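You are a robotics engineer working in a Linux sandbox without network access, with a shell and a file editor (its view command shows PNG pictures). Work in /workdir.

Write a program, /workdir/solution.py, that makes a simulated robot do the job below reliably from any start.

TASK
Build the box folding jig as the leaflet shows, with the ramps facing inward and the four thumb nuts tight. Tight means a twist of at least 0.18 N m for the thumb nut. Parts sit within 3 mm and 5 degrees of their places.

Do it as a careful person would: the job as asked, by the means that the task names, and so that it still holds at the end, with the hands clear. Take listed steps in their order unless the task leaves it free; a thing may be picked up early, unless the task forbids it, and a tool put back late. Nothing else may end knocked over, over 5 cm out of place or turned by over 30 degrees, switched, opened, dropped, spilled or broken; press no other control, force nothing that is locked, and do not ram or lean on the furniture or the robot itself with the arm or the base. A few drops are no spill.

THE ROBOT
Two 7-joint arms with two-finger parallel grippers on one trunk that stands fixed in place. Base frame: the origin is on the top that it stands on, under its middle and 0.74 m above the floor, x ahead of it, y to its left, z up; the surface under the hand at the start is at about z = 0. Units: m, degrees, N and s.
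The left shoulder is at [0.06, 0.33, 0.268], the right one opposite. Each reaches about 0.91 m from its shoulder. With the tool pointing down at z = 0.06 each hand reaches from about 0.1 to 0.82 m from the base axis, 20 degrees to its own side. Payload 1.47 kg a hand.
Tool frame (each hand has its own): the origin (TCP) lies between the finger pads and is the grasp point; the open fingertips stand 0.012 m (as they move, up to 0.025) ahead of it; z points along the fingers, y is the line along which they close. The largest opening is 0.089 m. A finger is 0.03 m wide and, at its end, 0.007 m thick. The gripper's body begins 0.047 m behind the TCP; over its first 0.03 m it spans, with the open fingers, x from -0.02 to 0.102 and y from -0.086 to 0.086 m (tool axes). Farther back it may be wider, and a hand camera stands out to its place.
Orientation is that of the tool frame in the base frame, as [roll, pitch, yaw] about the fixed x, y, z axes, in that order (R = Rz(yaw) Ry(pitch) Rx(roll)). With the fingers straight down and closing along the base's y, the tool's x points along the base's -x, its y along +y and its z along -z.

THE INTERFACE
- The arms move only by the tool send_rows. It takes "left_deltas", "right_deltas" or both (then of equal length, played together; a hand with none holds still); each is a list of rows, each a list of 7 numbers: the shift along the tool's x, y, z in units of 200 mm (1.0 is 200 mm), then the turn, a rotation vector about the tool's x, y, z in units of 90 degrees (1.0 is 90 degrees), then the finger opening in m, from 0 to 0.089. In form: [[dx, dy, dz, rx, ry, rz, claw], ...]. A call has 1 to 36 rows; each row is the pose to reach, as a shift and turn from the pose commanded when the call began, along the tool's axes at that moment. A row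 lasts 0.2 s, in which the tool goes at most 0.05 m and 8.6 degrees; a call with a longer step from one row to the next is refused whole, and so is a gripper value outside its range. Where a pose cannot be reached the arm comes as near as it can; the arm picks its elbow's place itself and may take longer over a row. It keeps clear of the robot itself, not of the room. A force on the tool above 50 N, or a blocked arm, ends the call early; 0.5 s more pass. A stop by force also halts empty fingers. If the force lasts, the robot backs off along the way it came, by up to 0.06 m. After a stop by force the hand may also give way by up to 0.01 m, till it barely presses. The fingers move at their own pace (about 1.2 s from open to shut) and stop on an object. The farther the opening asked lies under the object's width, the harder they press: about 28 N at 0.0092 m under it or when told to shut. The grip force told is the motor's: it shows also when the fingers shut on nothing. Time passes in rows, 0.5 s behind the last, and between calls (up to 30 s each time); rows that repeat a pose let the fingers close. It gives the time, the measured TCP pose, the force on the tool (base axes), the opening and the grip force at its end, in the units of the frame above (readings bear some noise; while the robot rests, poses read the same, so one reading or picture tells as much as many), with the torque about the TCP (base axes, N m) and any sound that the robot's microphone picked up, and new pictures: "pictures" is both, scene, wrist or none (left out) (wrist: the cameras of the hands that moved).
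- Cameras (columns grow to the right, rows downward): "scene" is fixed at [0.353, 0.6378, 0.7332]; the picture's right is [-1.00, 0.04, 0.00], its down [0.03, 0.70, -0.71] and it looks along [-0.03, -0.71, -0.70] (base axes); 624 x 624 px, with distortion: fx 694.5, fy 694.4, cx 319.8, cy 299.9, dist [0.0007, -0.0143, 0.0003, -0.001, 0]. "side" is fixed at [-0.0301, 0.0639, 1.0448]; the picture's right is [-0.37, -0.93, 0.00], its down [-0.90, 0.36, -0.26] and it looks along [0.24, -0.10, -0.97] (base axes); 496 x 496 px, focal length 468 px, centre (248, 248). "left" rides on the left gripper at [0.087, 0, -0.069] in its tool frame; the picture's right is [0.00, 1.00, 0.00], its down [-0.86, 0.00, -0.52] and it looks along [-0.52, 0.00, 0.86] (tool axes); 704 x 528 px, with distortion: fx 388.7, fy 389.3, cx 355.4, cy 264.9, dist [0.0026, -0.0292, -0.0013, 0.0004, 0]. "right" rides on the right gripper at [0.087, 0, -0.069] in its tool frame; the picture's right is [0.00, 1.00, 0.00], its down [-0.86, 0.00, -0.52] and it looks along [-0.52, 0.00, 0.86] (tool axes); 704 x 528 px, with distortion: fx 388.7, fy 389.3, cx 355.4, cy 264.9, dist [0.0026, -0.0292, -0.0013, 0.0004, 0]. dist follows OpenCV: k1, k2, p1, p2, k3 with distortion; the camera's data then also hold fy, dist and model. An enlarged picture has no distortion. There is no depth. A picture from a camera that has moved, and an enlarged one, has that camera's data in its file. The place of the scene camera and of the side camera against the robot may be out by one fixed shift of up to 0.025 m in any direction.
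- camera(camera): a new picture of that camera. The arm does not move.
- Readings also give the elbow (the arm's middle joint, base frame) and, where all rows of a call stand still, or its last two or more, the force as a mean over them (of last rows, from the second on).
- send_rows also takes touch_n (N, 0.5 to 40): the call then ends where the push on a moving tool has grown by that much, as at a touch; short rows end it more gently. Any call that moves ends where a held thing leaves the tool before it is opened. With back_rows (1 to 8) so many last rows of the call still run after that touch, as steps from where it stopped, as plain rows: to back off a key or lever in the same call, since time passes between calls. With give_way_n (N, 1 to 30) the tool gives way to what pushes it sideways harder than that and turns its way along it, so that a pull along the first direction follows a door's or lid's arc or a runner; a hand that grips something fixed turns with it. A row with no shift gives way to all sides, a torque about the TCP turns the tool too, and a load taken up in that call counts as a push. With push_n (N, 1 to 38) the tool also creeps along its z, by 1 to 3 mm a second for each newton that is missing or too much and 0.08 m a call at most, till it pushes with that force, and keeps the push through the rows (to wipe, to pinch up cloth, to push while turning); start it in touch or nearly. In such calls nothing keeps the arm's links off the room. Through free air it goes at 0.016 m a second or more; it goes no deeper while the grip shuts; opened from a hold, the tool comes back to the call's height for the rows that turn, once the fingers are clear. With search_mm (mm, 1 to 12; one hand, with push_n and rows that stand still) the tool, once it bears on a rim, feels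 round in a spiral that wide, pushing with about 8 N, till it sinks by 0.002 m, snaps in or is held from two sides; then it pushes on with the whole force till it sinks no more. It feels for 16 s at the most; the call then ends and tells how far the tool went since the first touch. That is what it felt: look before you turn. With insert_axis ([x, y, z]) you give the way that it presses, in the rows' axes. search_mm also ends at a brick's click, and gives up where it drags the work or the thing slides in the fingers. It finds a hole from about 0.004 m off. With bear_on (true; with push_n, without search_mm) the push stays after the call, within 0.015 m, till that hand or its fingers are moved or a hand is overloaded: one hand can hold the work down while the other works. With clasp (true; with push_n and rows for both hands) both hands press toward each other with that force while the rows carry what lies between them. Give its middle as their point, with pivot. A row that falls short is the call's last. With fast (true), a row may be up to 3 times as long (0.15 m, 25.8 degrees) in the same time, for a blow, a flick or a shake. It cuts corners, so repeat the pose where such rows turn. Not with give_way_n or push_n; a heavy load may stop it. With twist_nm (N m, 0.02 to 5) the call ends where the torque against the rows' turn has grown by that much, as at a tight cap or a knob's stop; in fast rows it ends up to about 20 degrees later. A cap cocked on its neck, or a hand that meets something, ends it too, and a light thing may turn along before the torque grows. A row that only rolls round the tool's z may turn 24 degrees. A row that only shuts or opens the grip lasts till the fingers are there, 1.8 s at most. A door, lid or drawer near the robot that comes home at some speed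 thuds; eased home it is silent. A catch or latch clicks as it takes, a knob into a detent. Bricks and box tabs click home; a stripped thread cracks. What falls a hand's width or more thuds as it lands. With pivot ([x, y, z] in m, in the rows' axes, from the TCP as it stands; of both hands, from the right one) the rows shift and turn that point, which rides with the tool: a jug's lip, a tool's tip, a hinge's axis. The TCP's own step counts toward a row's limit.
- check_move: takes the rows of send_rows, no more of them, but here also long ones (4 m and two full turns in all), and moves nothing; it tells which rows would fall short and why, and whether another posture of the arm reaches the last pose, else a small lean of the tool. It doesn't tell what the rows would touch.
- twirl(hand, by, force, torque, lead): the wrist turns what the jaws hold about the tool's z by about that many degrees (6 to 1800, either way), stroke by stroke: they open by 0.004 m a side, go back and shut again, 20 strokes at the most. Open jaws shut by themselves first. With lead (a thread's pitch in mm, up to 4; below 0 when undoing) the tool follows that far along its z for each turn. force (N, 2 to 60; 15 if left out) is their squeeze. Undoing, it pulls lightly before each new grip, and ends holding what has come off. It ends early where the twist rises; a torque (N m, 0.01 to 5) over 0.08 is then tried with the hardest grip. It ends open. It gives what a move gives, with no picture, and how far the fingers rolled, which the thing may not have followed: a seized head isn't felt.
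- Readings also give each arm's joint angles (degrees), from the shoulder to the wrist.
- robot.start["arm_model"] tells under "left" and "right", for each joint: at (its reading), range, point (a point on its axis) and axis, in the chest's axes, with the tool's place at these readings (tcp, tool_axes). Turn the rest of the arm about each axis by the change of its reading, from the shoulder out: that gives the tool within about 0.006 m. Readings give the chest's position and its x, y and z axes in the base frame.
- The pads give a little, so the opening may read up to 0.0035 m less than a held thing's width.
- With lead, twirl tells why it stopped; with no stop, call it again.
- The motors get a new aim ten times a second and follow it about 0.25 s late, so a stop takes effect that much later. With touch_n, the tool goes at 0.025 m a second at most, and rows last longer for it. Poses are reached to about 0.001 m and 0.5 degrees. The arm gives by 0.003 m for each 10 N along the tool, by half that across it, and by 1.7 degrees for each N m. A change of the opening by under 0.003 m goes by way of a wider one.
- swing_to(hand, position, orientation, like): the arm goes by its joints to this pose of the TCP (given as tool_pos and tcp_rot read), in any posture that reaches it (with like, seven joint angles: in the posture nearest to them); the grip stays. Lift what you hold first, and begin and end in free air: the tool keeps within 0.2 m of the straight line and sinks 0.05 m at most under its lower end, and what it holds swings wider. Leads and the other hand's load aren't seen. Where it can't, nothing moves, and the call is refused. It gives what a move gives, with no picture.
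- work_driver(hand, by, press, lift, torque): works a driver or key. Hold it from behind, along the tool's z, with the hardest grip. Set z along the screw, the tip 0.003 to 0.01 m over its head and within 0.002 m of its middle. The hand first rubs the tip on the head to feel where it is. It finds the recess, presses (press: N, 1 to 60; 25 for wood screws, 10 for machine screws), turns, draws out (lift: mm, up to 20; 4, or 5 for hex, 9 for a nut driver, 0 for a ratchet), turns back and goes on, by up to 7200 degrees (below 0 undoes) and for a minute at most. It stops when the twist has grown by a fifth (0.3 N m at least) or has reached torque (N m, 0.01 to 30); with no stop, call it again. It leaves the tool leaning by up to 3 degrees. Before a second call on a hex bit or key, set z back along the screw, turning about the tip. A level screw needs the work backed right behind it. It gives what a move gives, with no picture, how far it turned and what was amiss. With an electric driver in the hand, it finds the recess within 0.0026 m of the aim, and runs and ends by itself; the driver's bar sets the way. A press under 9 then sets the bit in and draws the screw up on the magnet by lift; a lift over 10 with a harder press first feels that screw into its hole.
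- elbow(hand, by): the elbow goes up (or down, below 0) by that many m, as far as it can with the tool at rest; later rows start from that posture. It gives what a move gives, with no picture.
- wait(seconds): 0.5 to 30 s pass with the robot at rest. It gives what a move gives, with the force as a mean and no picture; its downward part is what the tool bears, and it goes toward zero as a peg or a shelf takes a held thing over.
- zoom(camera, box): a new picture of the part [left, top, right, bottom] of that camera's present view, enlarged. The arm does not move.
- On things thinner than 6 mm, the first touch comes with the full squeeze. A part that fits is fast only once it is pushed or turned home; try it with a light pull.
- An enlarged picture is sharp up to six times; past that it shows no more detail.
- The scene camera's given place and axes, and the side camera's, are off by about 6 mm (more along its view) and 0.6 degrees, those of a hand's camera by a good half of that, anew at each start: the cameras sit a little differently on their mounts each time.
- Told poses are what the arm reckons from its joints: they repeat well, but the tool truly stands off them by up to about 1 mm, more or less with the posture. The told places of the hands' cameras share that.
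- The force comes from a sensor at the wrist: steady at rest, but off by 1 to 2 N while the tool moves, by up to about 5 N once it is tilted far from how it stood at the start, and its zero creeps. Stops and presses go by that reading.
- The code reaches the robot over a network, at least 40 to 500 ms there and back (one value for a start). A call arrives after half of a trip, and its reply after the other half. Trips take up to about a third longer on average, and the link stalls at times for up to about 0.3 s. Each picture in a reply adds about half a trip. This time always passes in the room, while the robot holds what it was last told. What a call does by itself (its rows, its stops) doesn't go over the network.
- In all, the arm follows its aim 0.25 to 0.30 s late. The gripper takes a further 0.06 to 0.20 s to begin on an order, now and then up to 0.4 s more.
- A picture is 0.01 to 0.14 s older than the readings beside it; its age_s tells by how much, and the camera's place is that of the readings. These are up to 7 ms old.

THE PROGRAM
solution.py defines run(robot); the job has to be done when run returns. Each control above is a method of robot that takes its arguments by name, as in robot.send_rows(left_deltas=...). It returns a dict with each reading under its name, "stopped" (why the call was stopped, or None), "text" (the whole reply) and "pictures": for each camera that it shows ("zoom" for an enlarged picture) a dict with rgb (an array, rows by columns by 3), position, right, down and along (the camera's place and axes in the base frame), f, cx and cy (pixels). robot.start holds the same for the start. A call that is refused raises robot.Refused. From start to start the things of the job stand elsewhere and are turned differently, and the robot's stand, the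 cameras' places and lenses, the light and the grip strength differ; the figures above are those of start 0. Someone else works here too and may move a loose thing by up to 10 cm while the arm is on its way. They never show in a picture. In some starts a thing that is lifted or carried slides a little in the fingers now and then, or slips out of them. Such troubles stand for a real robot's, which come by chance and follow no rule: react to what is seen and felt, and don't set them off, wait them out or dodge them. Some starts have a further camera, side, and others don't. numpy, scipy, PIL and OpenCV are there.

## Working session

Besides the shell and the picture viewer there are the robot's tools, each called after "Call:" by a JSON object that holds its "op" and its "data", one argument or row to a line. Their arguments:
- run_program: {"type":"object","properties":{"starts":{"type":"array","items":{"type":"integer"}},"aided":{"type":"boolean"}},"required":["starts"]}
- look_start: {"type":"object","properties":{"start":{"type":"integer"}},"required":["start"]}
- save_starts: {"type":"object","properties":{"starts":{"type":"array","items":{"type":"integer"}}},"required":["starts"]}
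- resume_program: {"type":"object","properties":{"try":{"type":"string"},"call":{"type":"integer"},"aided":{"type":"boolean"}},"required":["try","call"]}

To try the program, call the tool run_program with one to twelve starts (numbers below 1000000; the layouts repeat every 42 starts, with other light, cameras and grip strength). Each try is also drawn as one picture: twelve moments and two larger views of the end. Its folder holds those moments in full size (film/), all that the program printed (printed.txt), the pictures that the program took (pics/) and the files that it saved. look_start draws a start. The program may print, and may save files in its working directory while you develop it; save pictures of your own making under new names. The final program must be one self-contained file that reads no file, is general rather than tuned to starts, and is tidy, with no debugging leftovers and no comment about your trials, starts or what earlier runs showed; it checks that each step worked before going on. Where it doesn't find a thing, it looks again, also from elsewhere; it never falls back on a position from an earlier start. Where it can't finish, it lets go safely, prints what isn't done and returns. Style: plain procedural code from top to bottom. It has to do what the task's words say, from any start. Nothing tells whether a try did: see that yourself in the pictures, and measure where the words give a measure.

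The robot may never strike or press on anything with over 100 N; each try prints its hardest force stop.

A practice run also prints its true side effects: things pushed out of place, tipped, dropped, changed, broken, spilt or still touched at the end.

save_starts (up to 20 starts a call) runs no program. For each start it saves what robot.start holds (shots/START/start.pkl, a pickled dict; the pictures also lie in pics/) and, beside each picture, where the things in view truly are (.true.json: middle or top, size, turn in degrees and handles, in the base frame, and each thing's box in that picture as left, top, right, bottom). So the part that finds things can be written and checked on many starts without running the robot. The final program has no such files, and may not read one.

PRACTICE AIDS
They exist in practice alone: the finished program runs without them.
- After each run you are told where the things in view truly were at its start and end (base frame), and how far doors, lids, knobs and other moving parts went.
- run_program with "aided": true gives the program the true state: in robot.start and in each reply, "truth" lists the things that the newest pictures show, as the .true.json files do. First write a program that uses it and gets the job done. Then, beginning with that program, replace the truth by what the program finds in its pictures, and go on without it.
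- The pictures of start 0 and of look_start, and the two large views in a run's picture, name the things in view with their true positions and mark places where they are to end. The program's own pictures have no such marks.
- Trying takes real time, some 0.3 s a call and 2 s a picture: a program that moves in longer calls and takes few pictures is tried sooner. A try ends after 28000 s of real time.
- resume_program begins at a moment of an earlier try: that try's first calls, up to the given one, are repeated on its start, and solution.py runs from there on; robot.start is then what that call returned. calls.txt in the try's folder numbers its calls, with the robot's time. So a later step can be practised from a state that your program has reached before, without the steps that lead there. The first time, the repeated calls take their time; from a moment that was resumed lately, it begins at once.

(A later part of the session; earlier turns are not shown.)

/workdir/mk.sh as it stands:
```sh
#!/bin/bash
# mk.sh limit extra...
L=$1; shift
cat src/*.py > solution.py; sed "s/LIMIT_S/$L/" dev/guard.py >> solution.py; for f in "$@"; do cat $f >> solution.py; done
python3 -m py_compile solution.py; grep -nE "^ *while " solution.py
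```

```bash
cd /workdir && cat src/5_grips.py src/6_job.py | head -c 29500
```

```text
# ---------------------------------------------------------------- choosing grips

LIFT = 70.0


def grip_places(kind):
    """Where a part can be held: a frame (y across the part, z toward the hand), the width there,
    how far the fingers may reach past it, how they may lean, and a cost."""
    leans = range(-45, 46, 15)
    if kind == "nut":
        return [(frame((0, 0, 7)), 29.5, (4.7, 1.5, -1.5), leans, 0),
                (spin(90) @ frame((0, 0, 7), (180, 0, 0)), 29.5, (5.8,), (-45, 45), 0),
                (frame((0, 0, 16), (0, 90, 0)), 29.5, (13,), (-45, 45), 0)]
    if kind == "clamp":
        return [(frame((-5.3, -5.3, 6), (0, 0, -45)), 48.5, (4, 1), (0,), 0)] + [
            (spin(yaw) @ frame((-31, 0, 6)), 24, (4, 1), leans, 3) for yaw in (0, 90)]
    body, _, height = SHAPES[kind].solids[1][0].max(0)
    places = []
    for x in (0, 13 - body, body - 13):
        places += [(frame((x, 0, 24)), 30, (11, -2), leans, abs(x) / 12),
                   (frame((x, 0, 12), (180, 0, 0)), 30, (11,), leans, abs(x) / 12)]
        places += [(frame((x, 0, height / 2), (roll, 0, 0)), height, (12.5, 5.5), leans[1:-1], abs(x) / 12)
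                   for roll in (90, -90)]
    return places


def grips_of(kind):
    """Poses of the tool in a part's frame."""
    grips = []
    for place, width, depths, leans, cost in grip_places(kind):
        for lean, depth, facing in product(leans, depths, (0, 180)):
            low_corner = -15 if lean > 0 else 15
            pose = (place @ spin(facing) @ POINT_DOWN @ frame((low_corner + 0.32 * lean, 0, depth), (0, lean, 0))
                    @ frame((-low_corner, 0, -fingertip_lead(width))))
            room = min(gap_to(SHAPES[kind].solids, spread([pose], finger_points(width + 8)))[0],
                       gap_to(SHAPES[kind].solids, spread([pose], HAND_BALLS[:, :3]), HAND_BALLS[:, 3])[0] - 4)
            if room > 2:
                grips.append(SimpleNamespace(pose=pose, width=width, upright=place[2, 2] > 0.9,
                                             cost=cost + abs(lean) / 10 + 2 * depths.index(depth) ** 2))
    return grips


GRIPS = {kind: grips_of(kind) for kind in PARTS}


def by_cost(options):
    return sorted(options, key=lambda option: option.cost)


def present_grip(part, tip=0):
    return SimpleNamespace(pose=inverse(part.pose) @ frame(turn=(0, tip, 0)), width=part.width, cost=0)


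def ways(job, hand, part, poses, grips, spares, slant=0.0):
    """The ways, cheapest first, in which a hand can come down on a part in one of these poses with
    one of these grips, with the fingers open by one of the spares more than the part is wide.
    With a slant of 0 it comes from above, with a slant of 1 along its fingers."""
    found, solids = [], obstacles(job, part)
    twins = [spin(yaw) for yaw in range(0, 360, 15 if part.kind == "nut" else 360)]
    for (index, pose), twin, grip in product(enumerate(poses), twins, grips):
        tool = pose @ twin @ grip.pose
        if tool[2, 2] < -0.62 and abs(tool[2, 1]) < 0.62:
            misses = sum(np.less(apart(tool, missed), (6, 12)).all() for missed in job.missed)
            up = unit((1 - slant) * ((0, 0, 1) - tool[2, 1] * tool[:3, 1]) - slant * tool[:3, 2])
            found += [SimpleNamespace(hand=hand, index=index, pose=pose @ twin, grip=grip, tool=tool, up=up,
                                      entry=frame(LIFT * up) @ tool, opening=min(grip.width + spare, WIDE_OPEN),
                                      cost=grip.cost + 6 * (1 + tool[2, 2]) + abs(spares[0] - spare) / 6 + 3 * misses)
                      for spare in spares]
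    fingers = {opening: finger_points(opening) for opening in {size for way in found for size in (way.opening, way.grip.width)}}
    clear = []
    for first in range(0, len(found), 200):
        batch = found[first:first + 200]
        shut = np.array([apply(way.tool, fingers[way.grip.width]) for way in batch])
        wide = np.array([apply(way.tool, fingers[way.opening]) for way in batch])
        ups = np.array([way.up for way in batch])[:, None]
        below = np.minimum(gap_to(solids, np.hstack([shut, wide])), shut[..., 2].min(1))
        beside = gap_to(solids, np.hstack([wide + rise * ups for rise in (4, 20, 40)]))
        load = spread([way.pose for way in batch], SHAPES[part.kind].edges[::5, :3])
        own = np.minimum(gap_to(COLUMNS, wide + LIFT * ups) - 2 * COLUMN_MARGIN,
                         gap_to(TRUNK, np.hstack([load + rise * ups for rise in (20, 45, LIFT)])))
        for way, low, side, room in zip(batch, below, beside, own):
            way.cost += 6 * max(0, 1 - side / 5.5) ** 2 + 25 * (room < 1)
            if low > 0.6 and side > 1.2:
                clear.append(way)
    clear, good = by_cost(clear), []
    for first in range(0, len(clear), 120):
        batch = clear[first:first + 120]
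        costs, postures = reach_options(job, hand, [way.entry for way in batch], [way.tool for way in batch], solids)
        for way, cost, posture in zip(batch, costs, postures):
            way.cost, way.posture = way.cost + cost, posture
        good += [way for way in batch if way.cost < 60]
        if len(good) > 30:
            break
    return by_cost(good)


def second_grips(kind, grip):
    """Upright grips, the best first, that the other hand can take while this grip holds."""
    def balls(pose, opening):
        return spread([pose], np.vstack([finger_points(opening), HAND_BALLS[:, :3]]))

    first, fingers = balls(grip.pose, grip.width + 10), placed(finger_solids(grip.width), grip.pose)
    radii = np.r_[np.zeros(first.shape[1] - len(HAND_BALLS)), HAND_BALLS[:, 3]]
    rated, body = [], radii > 0
    for other in GRIPS[kind]:
        if other.upright and gap_to(fingers, spread([other.pose], finger_points(other.width)))[0] > 3:
            second = balls(other.pose, other.width + 20)
            bodies = ball_gap(first[:, body], radii[body], second[:, body], radii[body])[0]
            if bodies > 15 and ball_gap(first, radii, second, radii)[0] > 8:
                rated.append((other.cost + max(0, 45 - bodies) / 5, other))
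    return sorted(rated, key=lambda entry: entry[0])


def best_pick(job, part, targets):
    """The best way to pick a part up, counting what it then takes to bring it to one of the targets.
    In a cramped spot the hand comes in on a slant, and its fingers may have to straddle an arm's column."""
    picks, best = [], None
    for slant, spares in ((0, (16, 8)), (1, (16, 8, 59)), (0.5, (16, 8))):
        if all(way.cost > 14 for way in picks):
            picks += [way for hand in HANDS for way in ways(job, hand, part, [part.pose], GRIPS[part.kind], spares, slant)]
    for way in by_cost({(way.hand, id(way.grip)): way for way in reversed(by_cost(picks))}.values()):
        if best is None or way.cost + way.grip.cost < best.cost:
            puts = ways(job, way.hand, part, targets, [way.grip], (7,))
            passes = [] if way.grip.upright else second_grips(part.kind, way.grip)
            way.cost += min(puts[0].cost if puts else 25 if way.grip.upright else 50, 25 + passes[0][0] if passes else 50)
            best = way if best is None or way.cost < best.cost else best
    return best


def free_places(job, part, roll):
    """Poses in which a part can lie flat and free between the arms, the best first."""
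    poses = np.array([frame((x, y, ground_at(job, (x, y))), (0, 0, yaw)) @ resting(part.kind, roll)
                      for x, y in [job.base[:2, 3], *product(range(200, 500, 40), range(-360, 361, 40))]
                      for yaw in yaw_of(job.base) + np.arange(0, 360, 45)])
    points = spread(poses, SHAPES[part.kind].edges[::3, :3])
    middles = points.mean(1, keepdims=True)
    even = np.ptp(ground_at(job, points + 10 * unit(points - middles)), axis=1) < 1
    points[..., 2] = points[..., 2].min(1, keepdims=True) + 5
    upright = [body for body in obstacles(job, part) if body[0][:, 2].max() > BOARD_TOP + 1]
    room = np.where(points[:, 0, 2] > DECK,
                    gap_to([body for body in upright if body[0][:, 2].max() > DECK], points), gap_to(upright, points))
    costs = np.linalg.norm(middles[:, 0, :2] - (320, 0), axis=1) - 6 * room
    return [poses[k] for k in costs.argsort() if even[k] and room[k] > 12][:32]


# ---------------------------------------------------------------- looking around

SURVEY = (("left", (500, -30)), ("left", (220, -30)), ("left", (260, 380)), ("left", (500, 330)),
          ("right", (500, -300)), ("right", (260, -280)), ("right", (480, -600)), ("right", (170, -580)))


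def look_at(job, hands, point, distance, **angles):
    """A list with one view of a point of the table, or with none if no hand gets there."""
    hand = go_and_face(job, hands, (point[0], point[1], 0), distance, **angles)
    if hand and not held_by(job, hand):
        set_claw(job, hand, WIDE_OPEN)
    return [take_view(job, hand)] if hand else []


def look_from_two_sides(job, point, distance, turn=0):
    hands = [hand for hand in HANDS if held_by(job, hand)] or HANDS
    views = look_at(job, hands, point, distance, bearings=range(turn, turn + 360, 45))
    if views:
        facing = int(yaw_of(tool_pose(job, views[0].hand)))
        views += look_at(job, hands, point, distance, leans=(25, 12), bearings=range(facing + 90, facing + 271, 30))
    return views


def look_everywhere(job, lean):
    return [view for hand, point in SURVEY for view in look_at(job, [hand], point, 470, leans=(lean, lean + 12))]


def calibration_views(job, hand):
    """Views of the base with the wrist turned three ways."""
    poses = [frame((*job.base[:2, 3], 190), (0, 0, yaw)) @ POINT_DOWN for yaw in range(0, 360, 30)]
    costs, postures = reach_options(job, hand, poses, poses, obstacles(job))
    views = []
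    for wrist in np.array([120, 0, -120]) * (1 if posture_of(job, hand)[6] > 0 else -1):
        best = np.argmin(costs + np.abs(postures[:, 6] - wrist) / 10)
        if costs[best] < 20 and travel(job, hand, postures[best], poses[best]):
            views.append(take_view(job, hand))
        else:
            views += look_at(job, [hand], job.base[:2, 3], 350, leans=(20, 35), bearings=range(wrist, wrist + 120, 20))
    return views


def survey(job):
    """Finds the base, the leaflet, the walls, the boards and the parts, and how the cameras sit.
    Till the room has been seen, the hands keep high and away from the table's rim."""
    job.corner, job.leaflet = [680, 610, 0], [block((200, 900), (-1200, 1200), (0, 280))]
    for hand in HANDS:
        glide(job, hand, raised(job.aim[hand], max(0, 340 - job.aim[hand][2, 3])), 45)
    views = []
    for lean in (8, 22, -8):
        views += look_everywhere(job, lean)
        bases = views and sweep(job, views, "base", range(0, 180, 4))
        leaflets = views and sweep(job, views, "leaflet", range(-45, 46, 3))
        if bases and leaflets:
            break
    if not bases:
        raise GiveUp("the jig's base was not found")
    job.base = bases[0]
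    job.leaflet = [body for pose in leaflets for body in placed(SHAPES["leaflet"].solids, pose)]
    find_walls(job, views)
    views += calibration_views(job, "right") + calibration_views(job, "left")
    job.base, _ = fit(job, views, "base", job.base, LEVEL, reaches=(14, 12, 10, 8, 6, 4, 3, 2, 2, 2),
                      mount_slack=(3, 3, 5, 0.3, 0.3, 0.3))
    job.leaflet = [body for pose in leaflets
                   for body in placed(SHAPES["leaflet"].solids, fit(job, views, "leaflet", pose, LEVEL)[0])]
    job.boards = [body for pose in sweep(job, views, "board", range(0, 180, 3), 2)
                  for body in placed(SHAPES["board"].solids, pose)]
    for kind in ("short fence", "clamp", "long fence", "nut"):
        find_parts(job, views, kind)


def loose_parts(job, kinds):
    return [part for part in job.parts if part.kind in kinds and part.seat is None and not part.hand]


def count_of(job, kind):
    return sum(part.kind == kind for part in job.parts)


def search(job, kind, rounds):
    """Looks for a missing part: where one was last seen, on the jig, then all over the table."""
    known, job.just_lost = count_of(job, kind), False
    for turn, lean in ((0, 8), (20, 22), (10, -8))[:rounds]:
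        for point, distance in ((job.last_seen, 380), (job.base[:3, 3], 440), (None, None)):
            views = look_from_two_sides(job, point, distance, turn) if distance else look_everywhere(job, lean)
            find_parts(job, views, kind)
            if count_of(job, kind) > known:
                return True
    return False


def follow_base(job, views):
    """Corrects the base's pose by these views; False if they do not show it there."""
    screens = [body for part in job.parts for body in placed(SHAPES[part.kind].solids, pose_of(job, part))]
    guess = frame((*job.base[:2, 3], 0), (0, 0, yaw_of(job.base)))
    pose, support = fit(job, views, "base", guess, (2, 2, 0.4, 0.02, 0.02, 0.5), screens + TRUNK, (7, 5, 4, 3, 2, 2))
    if support > 0.4:
        job.base = pose
    return support > 0.4


def find_base_again(job):
    views = look_from_two_sides(job, job.base[:3, 3], 440)
    if views and not follow_base(job, views):
        job.base = (sweep(job, views, "base", yaw_of(job.base) + np.arange(-88, 89, 4)) + [job.base])[0]


def look_again(job, hand, part):
    """Checks from close by that a loose part lies where it was seen, and refines its pose."""
    view, before = take_view(job, hand), part.pose
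    guesses = [before] + lying_poses(job, part.kind, middle_of(part.kind, before))
    pose, quality = locate(job, [view], part, guesses, 20)
    if quality < 0.42:
        forget(job, part)
        find_parts(job, [view], part.kind)
        return False
    if np.linalg.norm(middle_of(part.kind, pose) - middle_of(part.kind, before)) > 4:
        part.views = []
    part.views = [view] + part.views[:2]
    if len(part.views) > 1:
        pose, _ = locate(job, part.views, part, [pose, before], 2)
    part.pose = levelled(job, part.kind, pose)
    return True


def turned_round(kind, poses):
    """A fence looks much the same with its ramp on the other side, and a nut upside down."""
    turn = frame((0, 0, 14), (0, 180, 0)) if kind == "nut" else spin(180)
    return poses + [pose @ turn for pose in poses if kind != "clamp"]


def check_hold(job, part):
    """Measures how a part sits in the fingers and returns the view, or None if it is gone."""
    hand, tool = part.hand, tool_pose(job, part.hand)
    if has_slipped(job, hand):
        forget(job, part)
        withdraw(job, hand, distance=max(0, 150 - tool[2, 3]))
        set_claw(job, hand, part.width)
        return None
    view, pads = take_view(job, hand), tool @ frame((0, 0, 15))
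    guesses = [pads @ frame((0, 0, slide), (0, tip, 0)) @ inverse(pads) @ tool @ part.pose
               for tip in sorted(range(-45, 46, 5), key=abs) for slide in (0, -4, 4, 9)]
    pose, part.quality = locate(job, [view], part, turned_round(part.kind, guesses), 12, (3, 0.7, 3, 1, 5, 1.5), tool)
    if part.quality > 0.3:
        part.pose = inverse(tool) @ pose
    return view


def clamp_under(job, nut):
    return next((part for part in job.parts if part.kind == "clamp" and part.seat == nut.seat), None)


def check_skew(job, clamp, views):
    """Measures by what angle a clamp is turned about its stud; one that lies square enough gets 0."""
    square = pose_of(job, clamp)
    guesses = [square @ spin(angle) for angle in sorted(range(-90, 91, 3), key=abs)]
    pose, quality = locate(job, views, clamp, guesses, 0, (0.7, 0.7, 0.4, 0.2, 0.2, 6))
    skew = difference(square, pose)[5]
    clamp.skew = skew if abs(skew) > 2.7 and quality > 0.4 and clamp.skews < 8 else 0
    clamp.skews += bool(clamp.skew)


def check_seat(job, part, views):
    """Whether a part sits in its place; if it does not, it counts as loose again."""
    seat = job.base @ part.pose
    guesses = [raised(seat, height) for height in (0, -8, -4, 4, 8, 12)]
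    guesses = guesses if part.kind == "nut" else turned_round(part.kind, guesses)
    pose, part.quality = locate(job, views, part, guesses, 2, (1, 1, 2, 1.5, 1.5, 2))
    if part.quality > 0.3 and sits_in(job, part.kind, pose, part.seat):
        part.tight = part.tight and pose[2, 3] < seat[2, 3] + THREAD_LENGTH / 2
        if part.tight and clamp_under(job, part):
            check_skew(job, clamp_under(job, part), views)
        return True
    part.pose, part.seat, part.tight, part.views = pose, None, False, views
    if part.quality < 0.45:
        forget(job, part)
    return False


def inspect(job, kinds):
    """Looks at the jig from two sides and tells whether the parts of these kinds sit in their places."""
    views = look_from_two_sides(job, job.base[:3, 3], 340)
    if not follow_base(job, views):
        find_base_again(job)
    return all([check_seat(job, part, views) for part in job.parts
                if views and part.kind in kinds and part.seat is not None])


# ---------------------------------------------------------------- handling parts

HOVER = {"long fence": 24, "short fence": 24, "clamp": 42, "nut": 18}


def go_to(job, way):
    """Brings a hand to the start of a way, with empty fingers open as wide as the way needs."""
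    hand = way.hand
    if not held_by(job, hand):
        set_claw(job, hand, way.opening)
    shift, turn = apart(tool_pose(job, hand), way.entry)
    if shift < 30 and turn < 20 and np.abs(posture_of(job, hand) - way.posture).max() < 35:
        return glide(job, hand, way.entry)
    return travel(job, hand, way.posture, way.entry)


def withdraw(job, hand, direction=(0, 0, 1), distance=LIFT):
    return glide(job, hand, frame(np.multiply(direction, distance)) @ job.aim[hand], 20)


def take_hold(job, part, way):
    """Goes in by touch from the start of a way, closes the fingers and tells whether they hold the part."""
    set_claw(job, way.hand, way.opening)
    if not glide(job, way.hand, way.tool, 5, touch_n=6) and not job.reading["stopped"]:
        job.refused.append((way.hand, way.posture))
    if apart(tool_pose(job, way.hand), way.tool)[0] < 3:
        set_claw(job, way.hand, 0)
        if abs(opening_of(job, way.hand) - way.grip.width) < 6:
            return True
        set_claw(job, way.hand, way.opening)
    job.missed.append(way.tool)
    return False


def pick_up(job, part, way, targets):
    for _ in range(3):
        if not go_to(job, way) or not look_again(job, way.hand, part):
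            return
        looked, way = way, best_pick(job, part, targets)
        if way is None:
            return
        if way.hand == looked.hand and apart(way.entry, looked.entry)[0] < 20:
            break
    if not go_to(job, way):
        return
    if take_hold(job, part, way):
        part.hand, part.pose, part.width = way.hand, inverse(way.grip.pose), way.grip.width
    withdraw(job, way.hand, way.up)
    if not part.hand:
        look_again(job, way.hand, part)


def release(job, part, direction=(0, 0, 1)):
    hand = part.hand
    part.pose, part.hand, part.views = pose_of(job, part), None, []
    set_claw(job, hand, max(part.width, opening_of(job, hand)) + 7)
    withdraw(job, hand, direction)


def sink_onto(job, hand, goal):
    """Lowers a held part by touch; if it stops early, it feels around for the hole."""
    lag = (job.aim[hand] - tool_pose(job, hand))[:2, 3]
    glide(job, hand, frame((*0.7 * lag, -1.5)) @ goal, 3, touch_n=4)
    if tool_pose(job, hand)[2, 3] - goal[2, 3] > 3 and not has_slipped(job, hand):
        send(job, hand, np.zeros((2, 6)), push_n=8, search_mm=3, insert_axis=(-job.aim[hand][2, :3]).tolist())


def fit_in_place(job, part, way, seat):
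    """Carries a part over its pins or its stud, lines it up by sight, lowers it and lets go."""
    hand, place = way.hand, inverse(job.base) @ way.pose
    if not go_to(job, way):
        return
    for _ in range(3):
        for height in (HOVER[part.kind], None):
            view = check_hold(job, part)
            if view is None:
                return
            if not follow_base(job, [view]) and height:
                find_base_again(job)
                return
            goal = job.base @ place @ inverse(part.pose)
            if np.greater(apart(goal, way.tool), (6, 8)).any():
                glide(job, hand, way.entry)
                return
            if height:
                glide(job, hand, raised(goal, height), 12)
        sink_onto(job, hand, goal)
        if not check_hold(job, part):
            return
        offset = middle_of(part.kind, pose_of(job, part)) - middle_of(part.kind, job.base @ place)
        if offset[2] < 3.5 and np.linalg.norm(offset[:2]) < 7:
            release(job, part)
            part.pose, part.seat = place, seat
            views = [take_view(job, hand)]
            follow_base(job, views)
            check_seat(job, part, views)
            return
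        withdraw(job, hand, distance=way.entry[2, 3] - job.aim[hand][2, 3])
    job.missed.append(way.tool)
    put_aside(job, part)


def put_aside(job, part, rolls=(0, 180, 90, -90), tips=(0, 12, -12, 24, -24)):
    """Lays a held part down at a free place, where either hand can take it afresh.
    If the hand cannot lean far enough to lay it flat, it is set down a little tipped."""
    for tip, roll, overhang in product(tips, rolls, (0, 5)):
        places = [raised(place, overhang) for place in free_places(job, part, roll)]
        for way in ways(job, part.hand, part, places, [present_grip(part, tip)], (10,))[:3]:
            if go_to(job, way) or has_slipped(job, way.hand):
                if check_hold(job, part):
                    goal = raised(way.pose @ present_grip(part, tip).pose, -2 - overhang)
                    if np.less(apart(goal, way.tool), (20, 15)).all():
                        glide(job, way.hand, goal, 4, touch_n=5)
                        release(job, part, way.up)
                return True
    return False


def meetings(job, part):
    """Pairs of ways, the best first, by which both hands can hold a part in the air."""
    giver, taker, solids = part.hand, OTHER[part.hand], obstacles(job, part)
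    held, pairs = present_grip(part), []
    for extra, grip in second_grips(part.kind, held)[:3]:
        level = Rotation.align_vectors([(0, 0, -1)], [held.pose[:3, 2] + grip.pose[:3, 2]])[0].as_rotvec(degrees=True)
        poses = np.array([frame((x, y, z), (0, 0, yaw)) @ frame(turn=level) @ frame(-SHAPES[part.kind].middle)
                          for x, y, z, yaw in product((280, 370), (-60, 60), (170, 260), range(0, 360, 30))])
        gives, takes = poses @ held.pose, poses @ grip.pose
        entries = takes @ frame((0, 0, -LIFT))
        give_costs, give_postures = reach_options(job, giver, gives, gives @ frame((0, 0, -LIFT)), solids, None)
        take_costs, take_postures = reach_options(job, taker, entries, takes, solids, None)
        first, radii = arm_balls(job.arms[giver], give_postures)
        second, _ = arm_balls(job.arms[taker], solve_arm(job.arms[taker], takes, take_postures)[0])
        room = np.minimum(ball_gap(first[:, :HAND], radii[:HAND], second, radii),
                          ball_gap(second[:, :HAND], radii[:HAND], first, radii))
        for k, cost in enumerate(extra + give_costs + take_costs + np.clip(120 - room, 0, None) / 15):
            if cost < 30 and room[k] > 40:
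                pairs.append((cost, SimpleNamespace(hand=giver, entry=gives[k], posture=give_postures[k]),
                              SimpleNamespace(hand=taker, entry=entries[k], posture=take_postures[k], grip=grip,
                                              opening=grip.width + 20)))
    return sorted(pairs, key=lambda pair: pair[0])


def hand_over(job, part):
    """Passes a part that lay on its side or its top to the other hand, which takes it upright."""
    for _, give, take in meetings(job, part)[:3]:
        met = go_to(job, give) and travel(job, take.hand, take.posture, take.entry, clear_other=False)
        if not met and not has_slipped(job, give.hand):
            continue
        if not check_hold(job, part):
            return True
        take.tool = min((pose @ take.grip.pose for pose in turned_round(part.kind, [pose_of(job, part)])),
                        key=lambda tool: apart(tool, take.entry)[1])
        entry = take.tool @ frame((0, 0, -LIFT))
        if np.less(apart(entry, take.entry), (25, 15)).all() and glide(job, take.hand, entry):
            if take_hold(job, part, take):
                pose = inverse(tool_pose(job, take.hand)) @ pose_of(job, part)
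                release(job, part, -give.entry[:3, 2])
                part.hand, part.pose, part.width = take.hand, pose, take.grip.width
                park(job, give.hand)
                return True
            glide(job, take.hand, entry)
        park(job, take.hand)
        break
    return False


def deliver(job, part, kind):
    """Takes a held part to a seat, or one step nearer to that."""
    if not check_hold(job, part):
        return
    targets = seat_poses(job, kind) if part.kind == kind and part.quality > 0.3 else []
    options = ways(job, part.hand, part, targets, [present_grip(part)], (7,))
    if options:
        fit_in_place(job, part, options[0], free_seats(job, kind)[options[0].index])
    elif not (put_aside(job, part, (0,), (0,)) or hand_over(job, part) or put_aside(job, part)):
        raise GiveUp(f"a {part.kind} could not be set down")


def fetch(job, kind):
    """Picks up a part of a kind, or else a part that lies in the way of one."""
    parts, targets, plans = loose_parts(job, [kind]), seat_poses(job, kind), []
    if not parts or (job.just_lost and count_of(job, kind) < PARTS[kind]):
        if not search(job, kind, 1 if parts else 3) and not parts:
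            raise GiveUp(f"a {kind} was not found")
        return
    for part in sorted(parts, key=lambda part: part.misses - part.quality - 2 * (part.pose[2, 3] > 25)):
        way = best_pick(job, part, targets)
        if way:
            plans.append((way.cost + 10 * part.misses, part, way, targets))
            if way.cost < 15:
                break
    if not plans:
        for other in loose_parts(job, set(PARTS) - {kind}):
            distance = min(apart(other.pose, part.pose)[0] for part in parts)
            way = best_pick(job, other, []) if distance < 150 else None
            if way:
                plans.append((distance, other, way, []))
    if not plans:
        job.blocked += 1
        if job.blocked > 2:
            raise GiveUp(f"no hand can get hold of a {kind}")
        for part in parts:
            forget(job, part)
        return
    _, part, way, targets = min(plans, key=lambda plan: plan[0])
    pick_up(job, part, way, targets)
    part.misses += not part.hand


def turning_ways(job, nut):
    """The ways, cheapest first, to stand over a nut, each with the longest stroke that keeps the hand clear.
    A wrist that is far round turns half a turn back by itself, so it needs room on all sides."""
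    solids, yaws, found = obstacles(job, nut), np.arange(0, 360, 15), []
    tools = job.base @ raised(SEATS["nut"][nut.seat], 22) @ np.array([spin(yaw) @ POINT_DOWN for yaw in yaws])
    for hand in HANDS:
        costs, postures = reach_options(job, hand, raised(tools, LIFT), tools, solids)
        for k in np.flatnonzero(costs < 60):
            low = solve_arm(job.arms[hand], tools[k:k + 1], postures[k:k + 1])[0]
            gaps = arm_gaps(job, hand, low + np.outer(yaws - 180, np.eye(7)[6]), solids, PARK_POSTURE)
            stroke = int(np.abs(yaws - 180)[gaps.min(0) < 4].min(initial=735) - 15)
            if stroke >= (30 if abs(postures[k, 6]) < 90 else 180):
                cost = costs[k] + 300 / stroke + abs(postures[k, 6]) / 60 + apart(tool_pose(job, hand), tools[k])[0] / 100
                found.append(SimpleNamespace(hand=hand, tool=tools[k], entry=raised(tools[k], LIFT),
                                             posture=postures[k], opening=42, stroke=stroke, cost=cost))
    return by_cost(found)


def square_up(job, clamp):
    """Turns a clamp that lies askew back about its stud: shut fingers push the arm that stands out."""
    square, side, height = pose_of(job, clamp), np.sign(clamp.skew), 3 + fingertip_lead(0)
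    beside = frame((26.2, -30, height)) if side > 0 else frame((-30, 26.2, height), (0, 0, 90))
    pushes = [SimpleNamespace(pose=beside @ spin(yaw) @ POINT_DOWN, width=0, cost=0) for yaw in (0, 180)]
    angles = np.linspace(clamp.skew + 9 * side, 0, 4)
    for way in by_cost(way for hand in HANDS for way in ways(job, hand, clamp, [square @ spin(angles[0])], pushes, (0,))):
        if go_to(job, way):
            for angle in angles:
                if not glide(job, way.hand, square @ spin(angle) @ way.grip.pose, 4, touch_n=6):
                    break
            glide(job, way.hand, square @ spin(5 * side) @ inverse(square) @ job.aim[way.hand])
            withdraw(job, way.hand)
            return


def turn_nut(job, nut, way, place, angle):
    """Turns a nut by up to an angle, in strokes that keep the hand clear. Below 0 it is undone."""
    hand, stroke = way.hand, min(way.stroke, abs(angle) // 3)
    manner = (dict(by=stroke, lead=THREAD_PITCH, torque=NUT_TORQUE) if angle > 0
              else dict(by=-stroke, force=40, torque=2.5 * NUT_TORQUE))
    for _ in range(abs(angle) // stroke):
        centred = min((job.base @ place @ spin(yaw) for yaw in (0, 180)), key=lambda tool: apart(tool, job.aim[hand]
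```

```bash
cd /workdir && cat src/5_grips.py src/6_job.py | tail -c +29400
```

```text
 = min((job.base @ place @ spin(yaw) for yaw in (0, 180)), key=lambda tool: apart(tool, job.aim[hand])[1])
        if not glide(job, hand, centred, 5, touch_n=8):
            break
        nut.tight = "torque asked for" in (call(job, "twirl", hand=hand, **manner)["stopped"] or "")
        job.aim[hand] = tool_pose(job, hand)
        if nut.tight:
            nut.pose = raised(SEATS["nut"][nut.seat], -THREAD_LENGTH)
            break
    withdraw(job, hand)


def tighten(job, nut):
    """Runs a nut down its stud till the twist is reached. A clamp that lies askew is freed and put right first."""
    options, clamp = turning_ways(job, nut), clamp_under(job, nut)
    if not options or job.tightenings >= 14:
        raise GiveUp("a thumb nut could not be tightened")
    way, place = options[0], inverse(job.base) @ options[0].tool
    if not go_to(job, way):
        return
    views = [take_view(job, way.hand)]
    if not follow_base(job, views):
        find_base_again(job)
        return
    check_skew(job, clamp, views)
    if clamp.skew:
        if nut.tight:
            turn_nut(job, nut, way, place, -90)
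        square_up(job, clamp)
    elif not nut.tight:
        job.tightenings += 1
        turn_nut(job, nut, way, place, 3600)
        views = [take_view(job, way.hand)]
        follow_base(job, views)
        check_seat(job, nut, views)


# ---------------------------------------------------------------- the job

def complete(job, kind):
    """Does one step of the leaflet: whatever comes next, till a look shows all parts of a kind in place."""
    job.refused, job.missed, job.blocked = [], [], 0
    for _ in range(20 + 15 * PARTS[kind]):
        held = [part for part in job.parts if part.hand]
        nuts = [part for part in job.parts if part.kind == kind == "nut" and part.seat is not None]
        slack = [nut for nut in nuts if not nut.tight or clamp_under(job, nut).skew]
        if held:
            deliver(job, held[0], kind)
        elif slack:
            tighten(job, slack[0])
        elif free_seats(job, kind):
            fetch(job, kind)
        elif inspect(job, [kind]):
            return
    raise GiveUp("too many attempts were needed")


def leave(job):
    """Sets down whatever is still held and takes both hands away from the work."""
    for hand in HANDS:
        part = held_by(job, hand)
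        if part and not put_aside(job, part):
            park(job, hand)
            glide(job, hand, raised(job.aim[hand], 25 - job.aim[hand][2, 3]), 10, touch_n=4)
            release(job, part)
        park(job, hand)


def begin(robot):
    job = SimpleNamespace(robot=robot, reading=robot.start, calls=0, base=None, parts=[], corner=None, leaflet=[],
                          boards=[], refused=[], missed=[], blocked=0, tightenings=0, last_seen=(320, 0),
                          just_lost=False)
    job.arms = {hand: read_arm(robot.start, hand) for hand in HANDS}
    job.aim = {hand: tool_pose(job, hand) for hand in HANDS}
    job.claw = {hand: WIDE_OPEN for hand in HANDS}
    job.mounts = {hand: np.eye(4) for hand in HANDS}
    job.casts = {hand: [] for hand in HANDS}
    return job


def run(robot):
    job = begin(robot)
    try:
        survey(job)
        for kind in PARTS:
            complete(job, kind)
        if not inspect(job, PARTS):
            raise GiveUp("the last look showed a part out of place")
        print("The jig is built and its four thumb nuts are tight.")
    except (GiveUp, robot.Refused) as reason:
        missing = [f"{len(free_seats(job, kind))} x {kind}" for kind in PARTS if free_seats(job, kind)]
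        print(f"Not finished: {reason}. Not in place: {', '.join(missing) or 'nothing'}. "
              f"Tight thumb nuts: {sum(part.tight for part in job.parts)} of 4.")
    leave(job)
```

```bash
cd /workdir && ./mk.sh 4200
```

```text
(no output)
```

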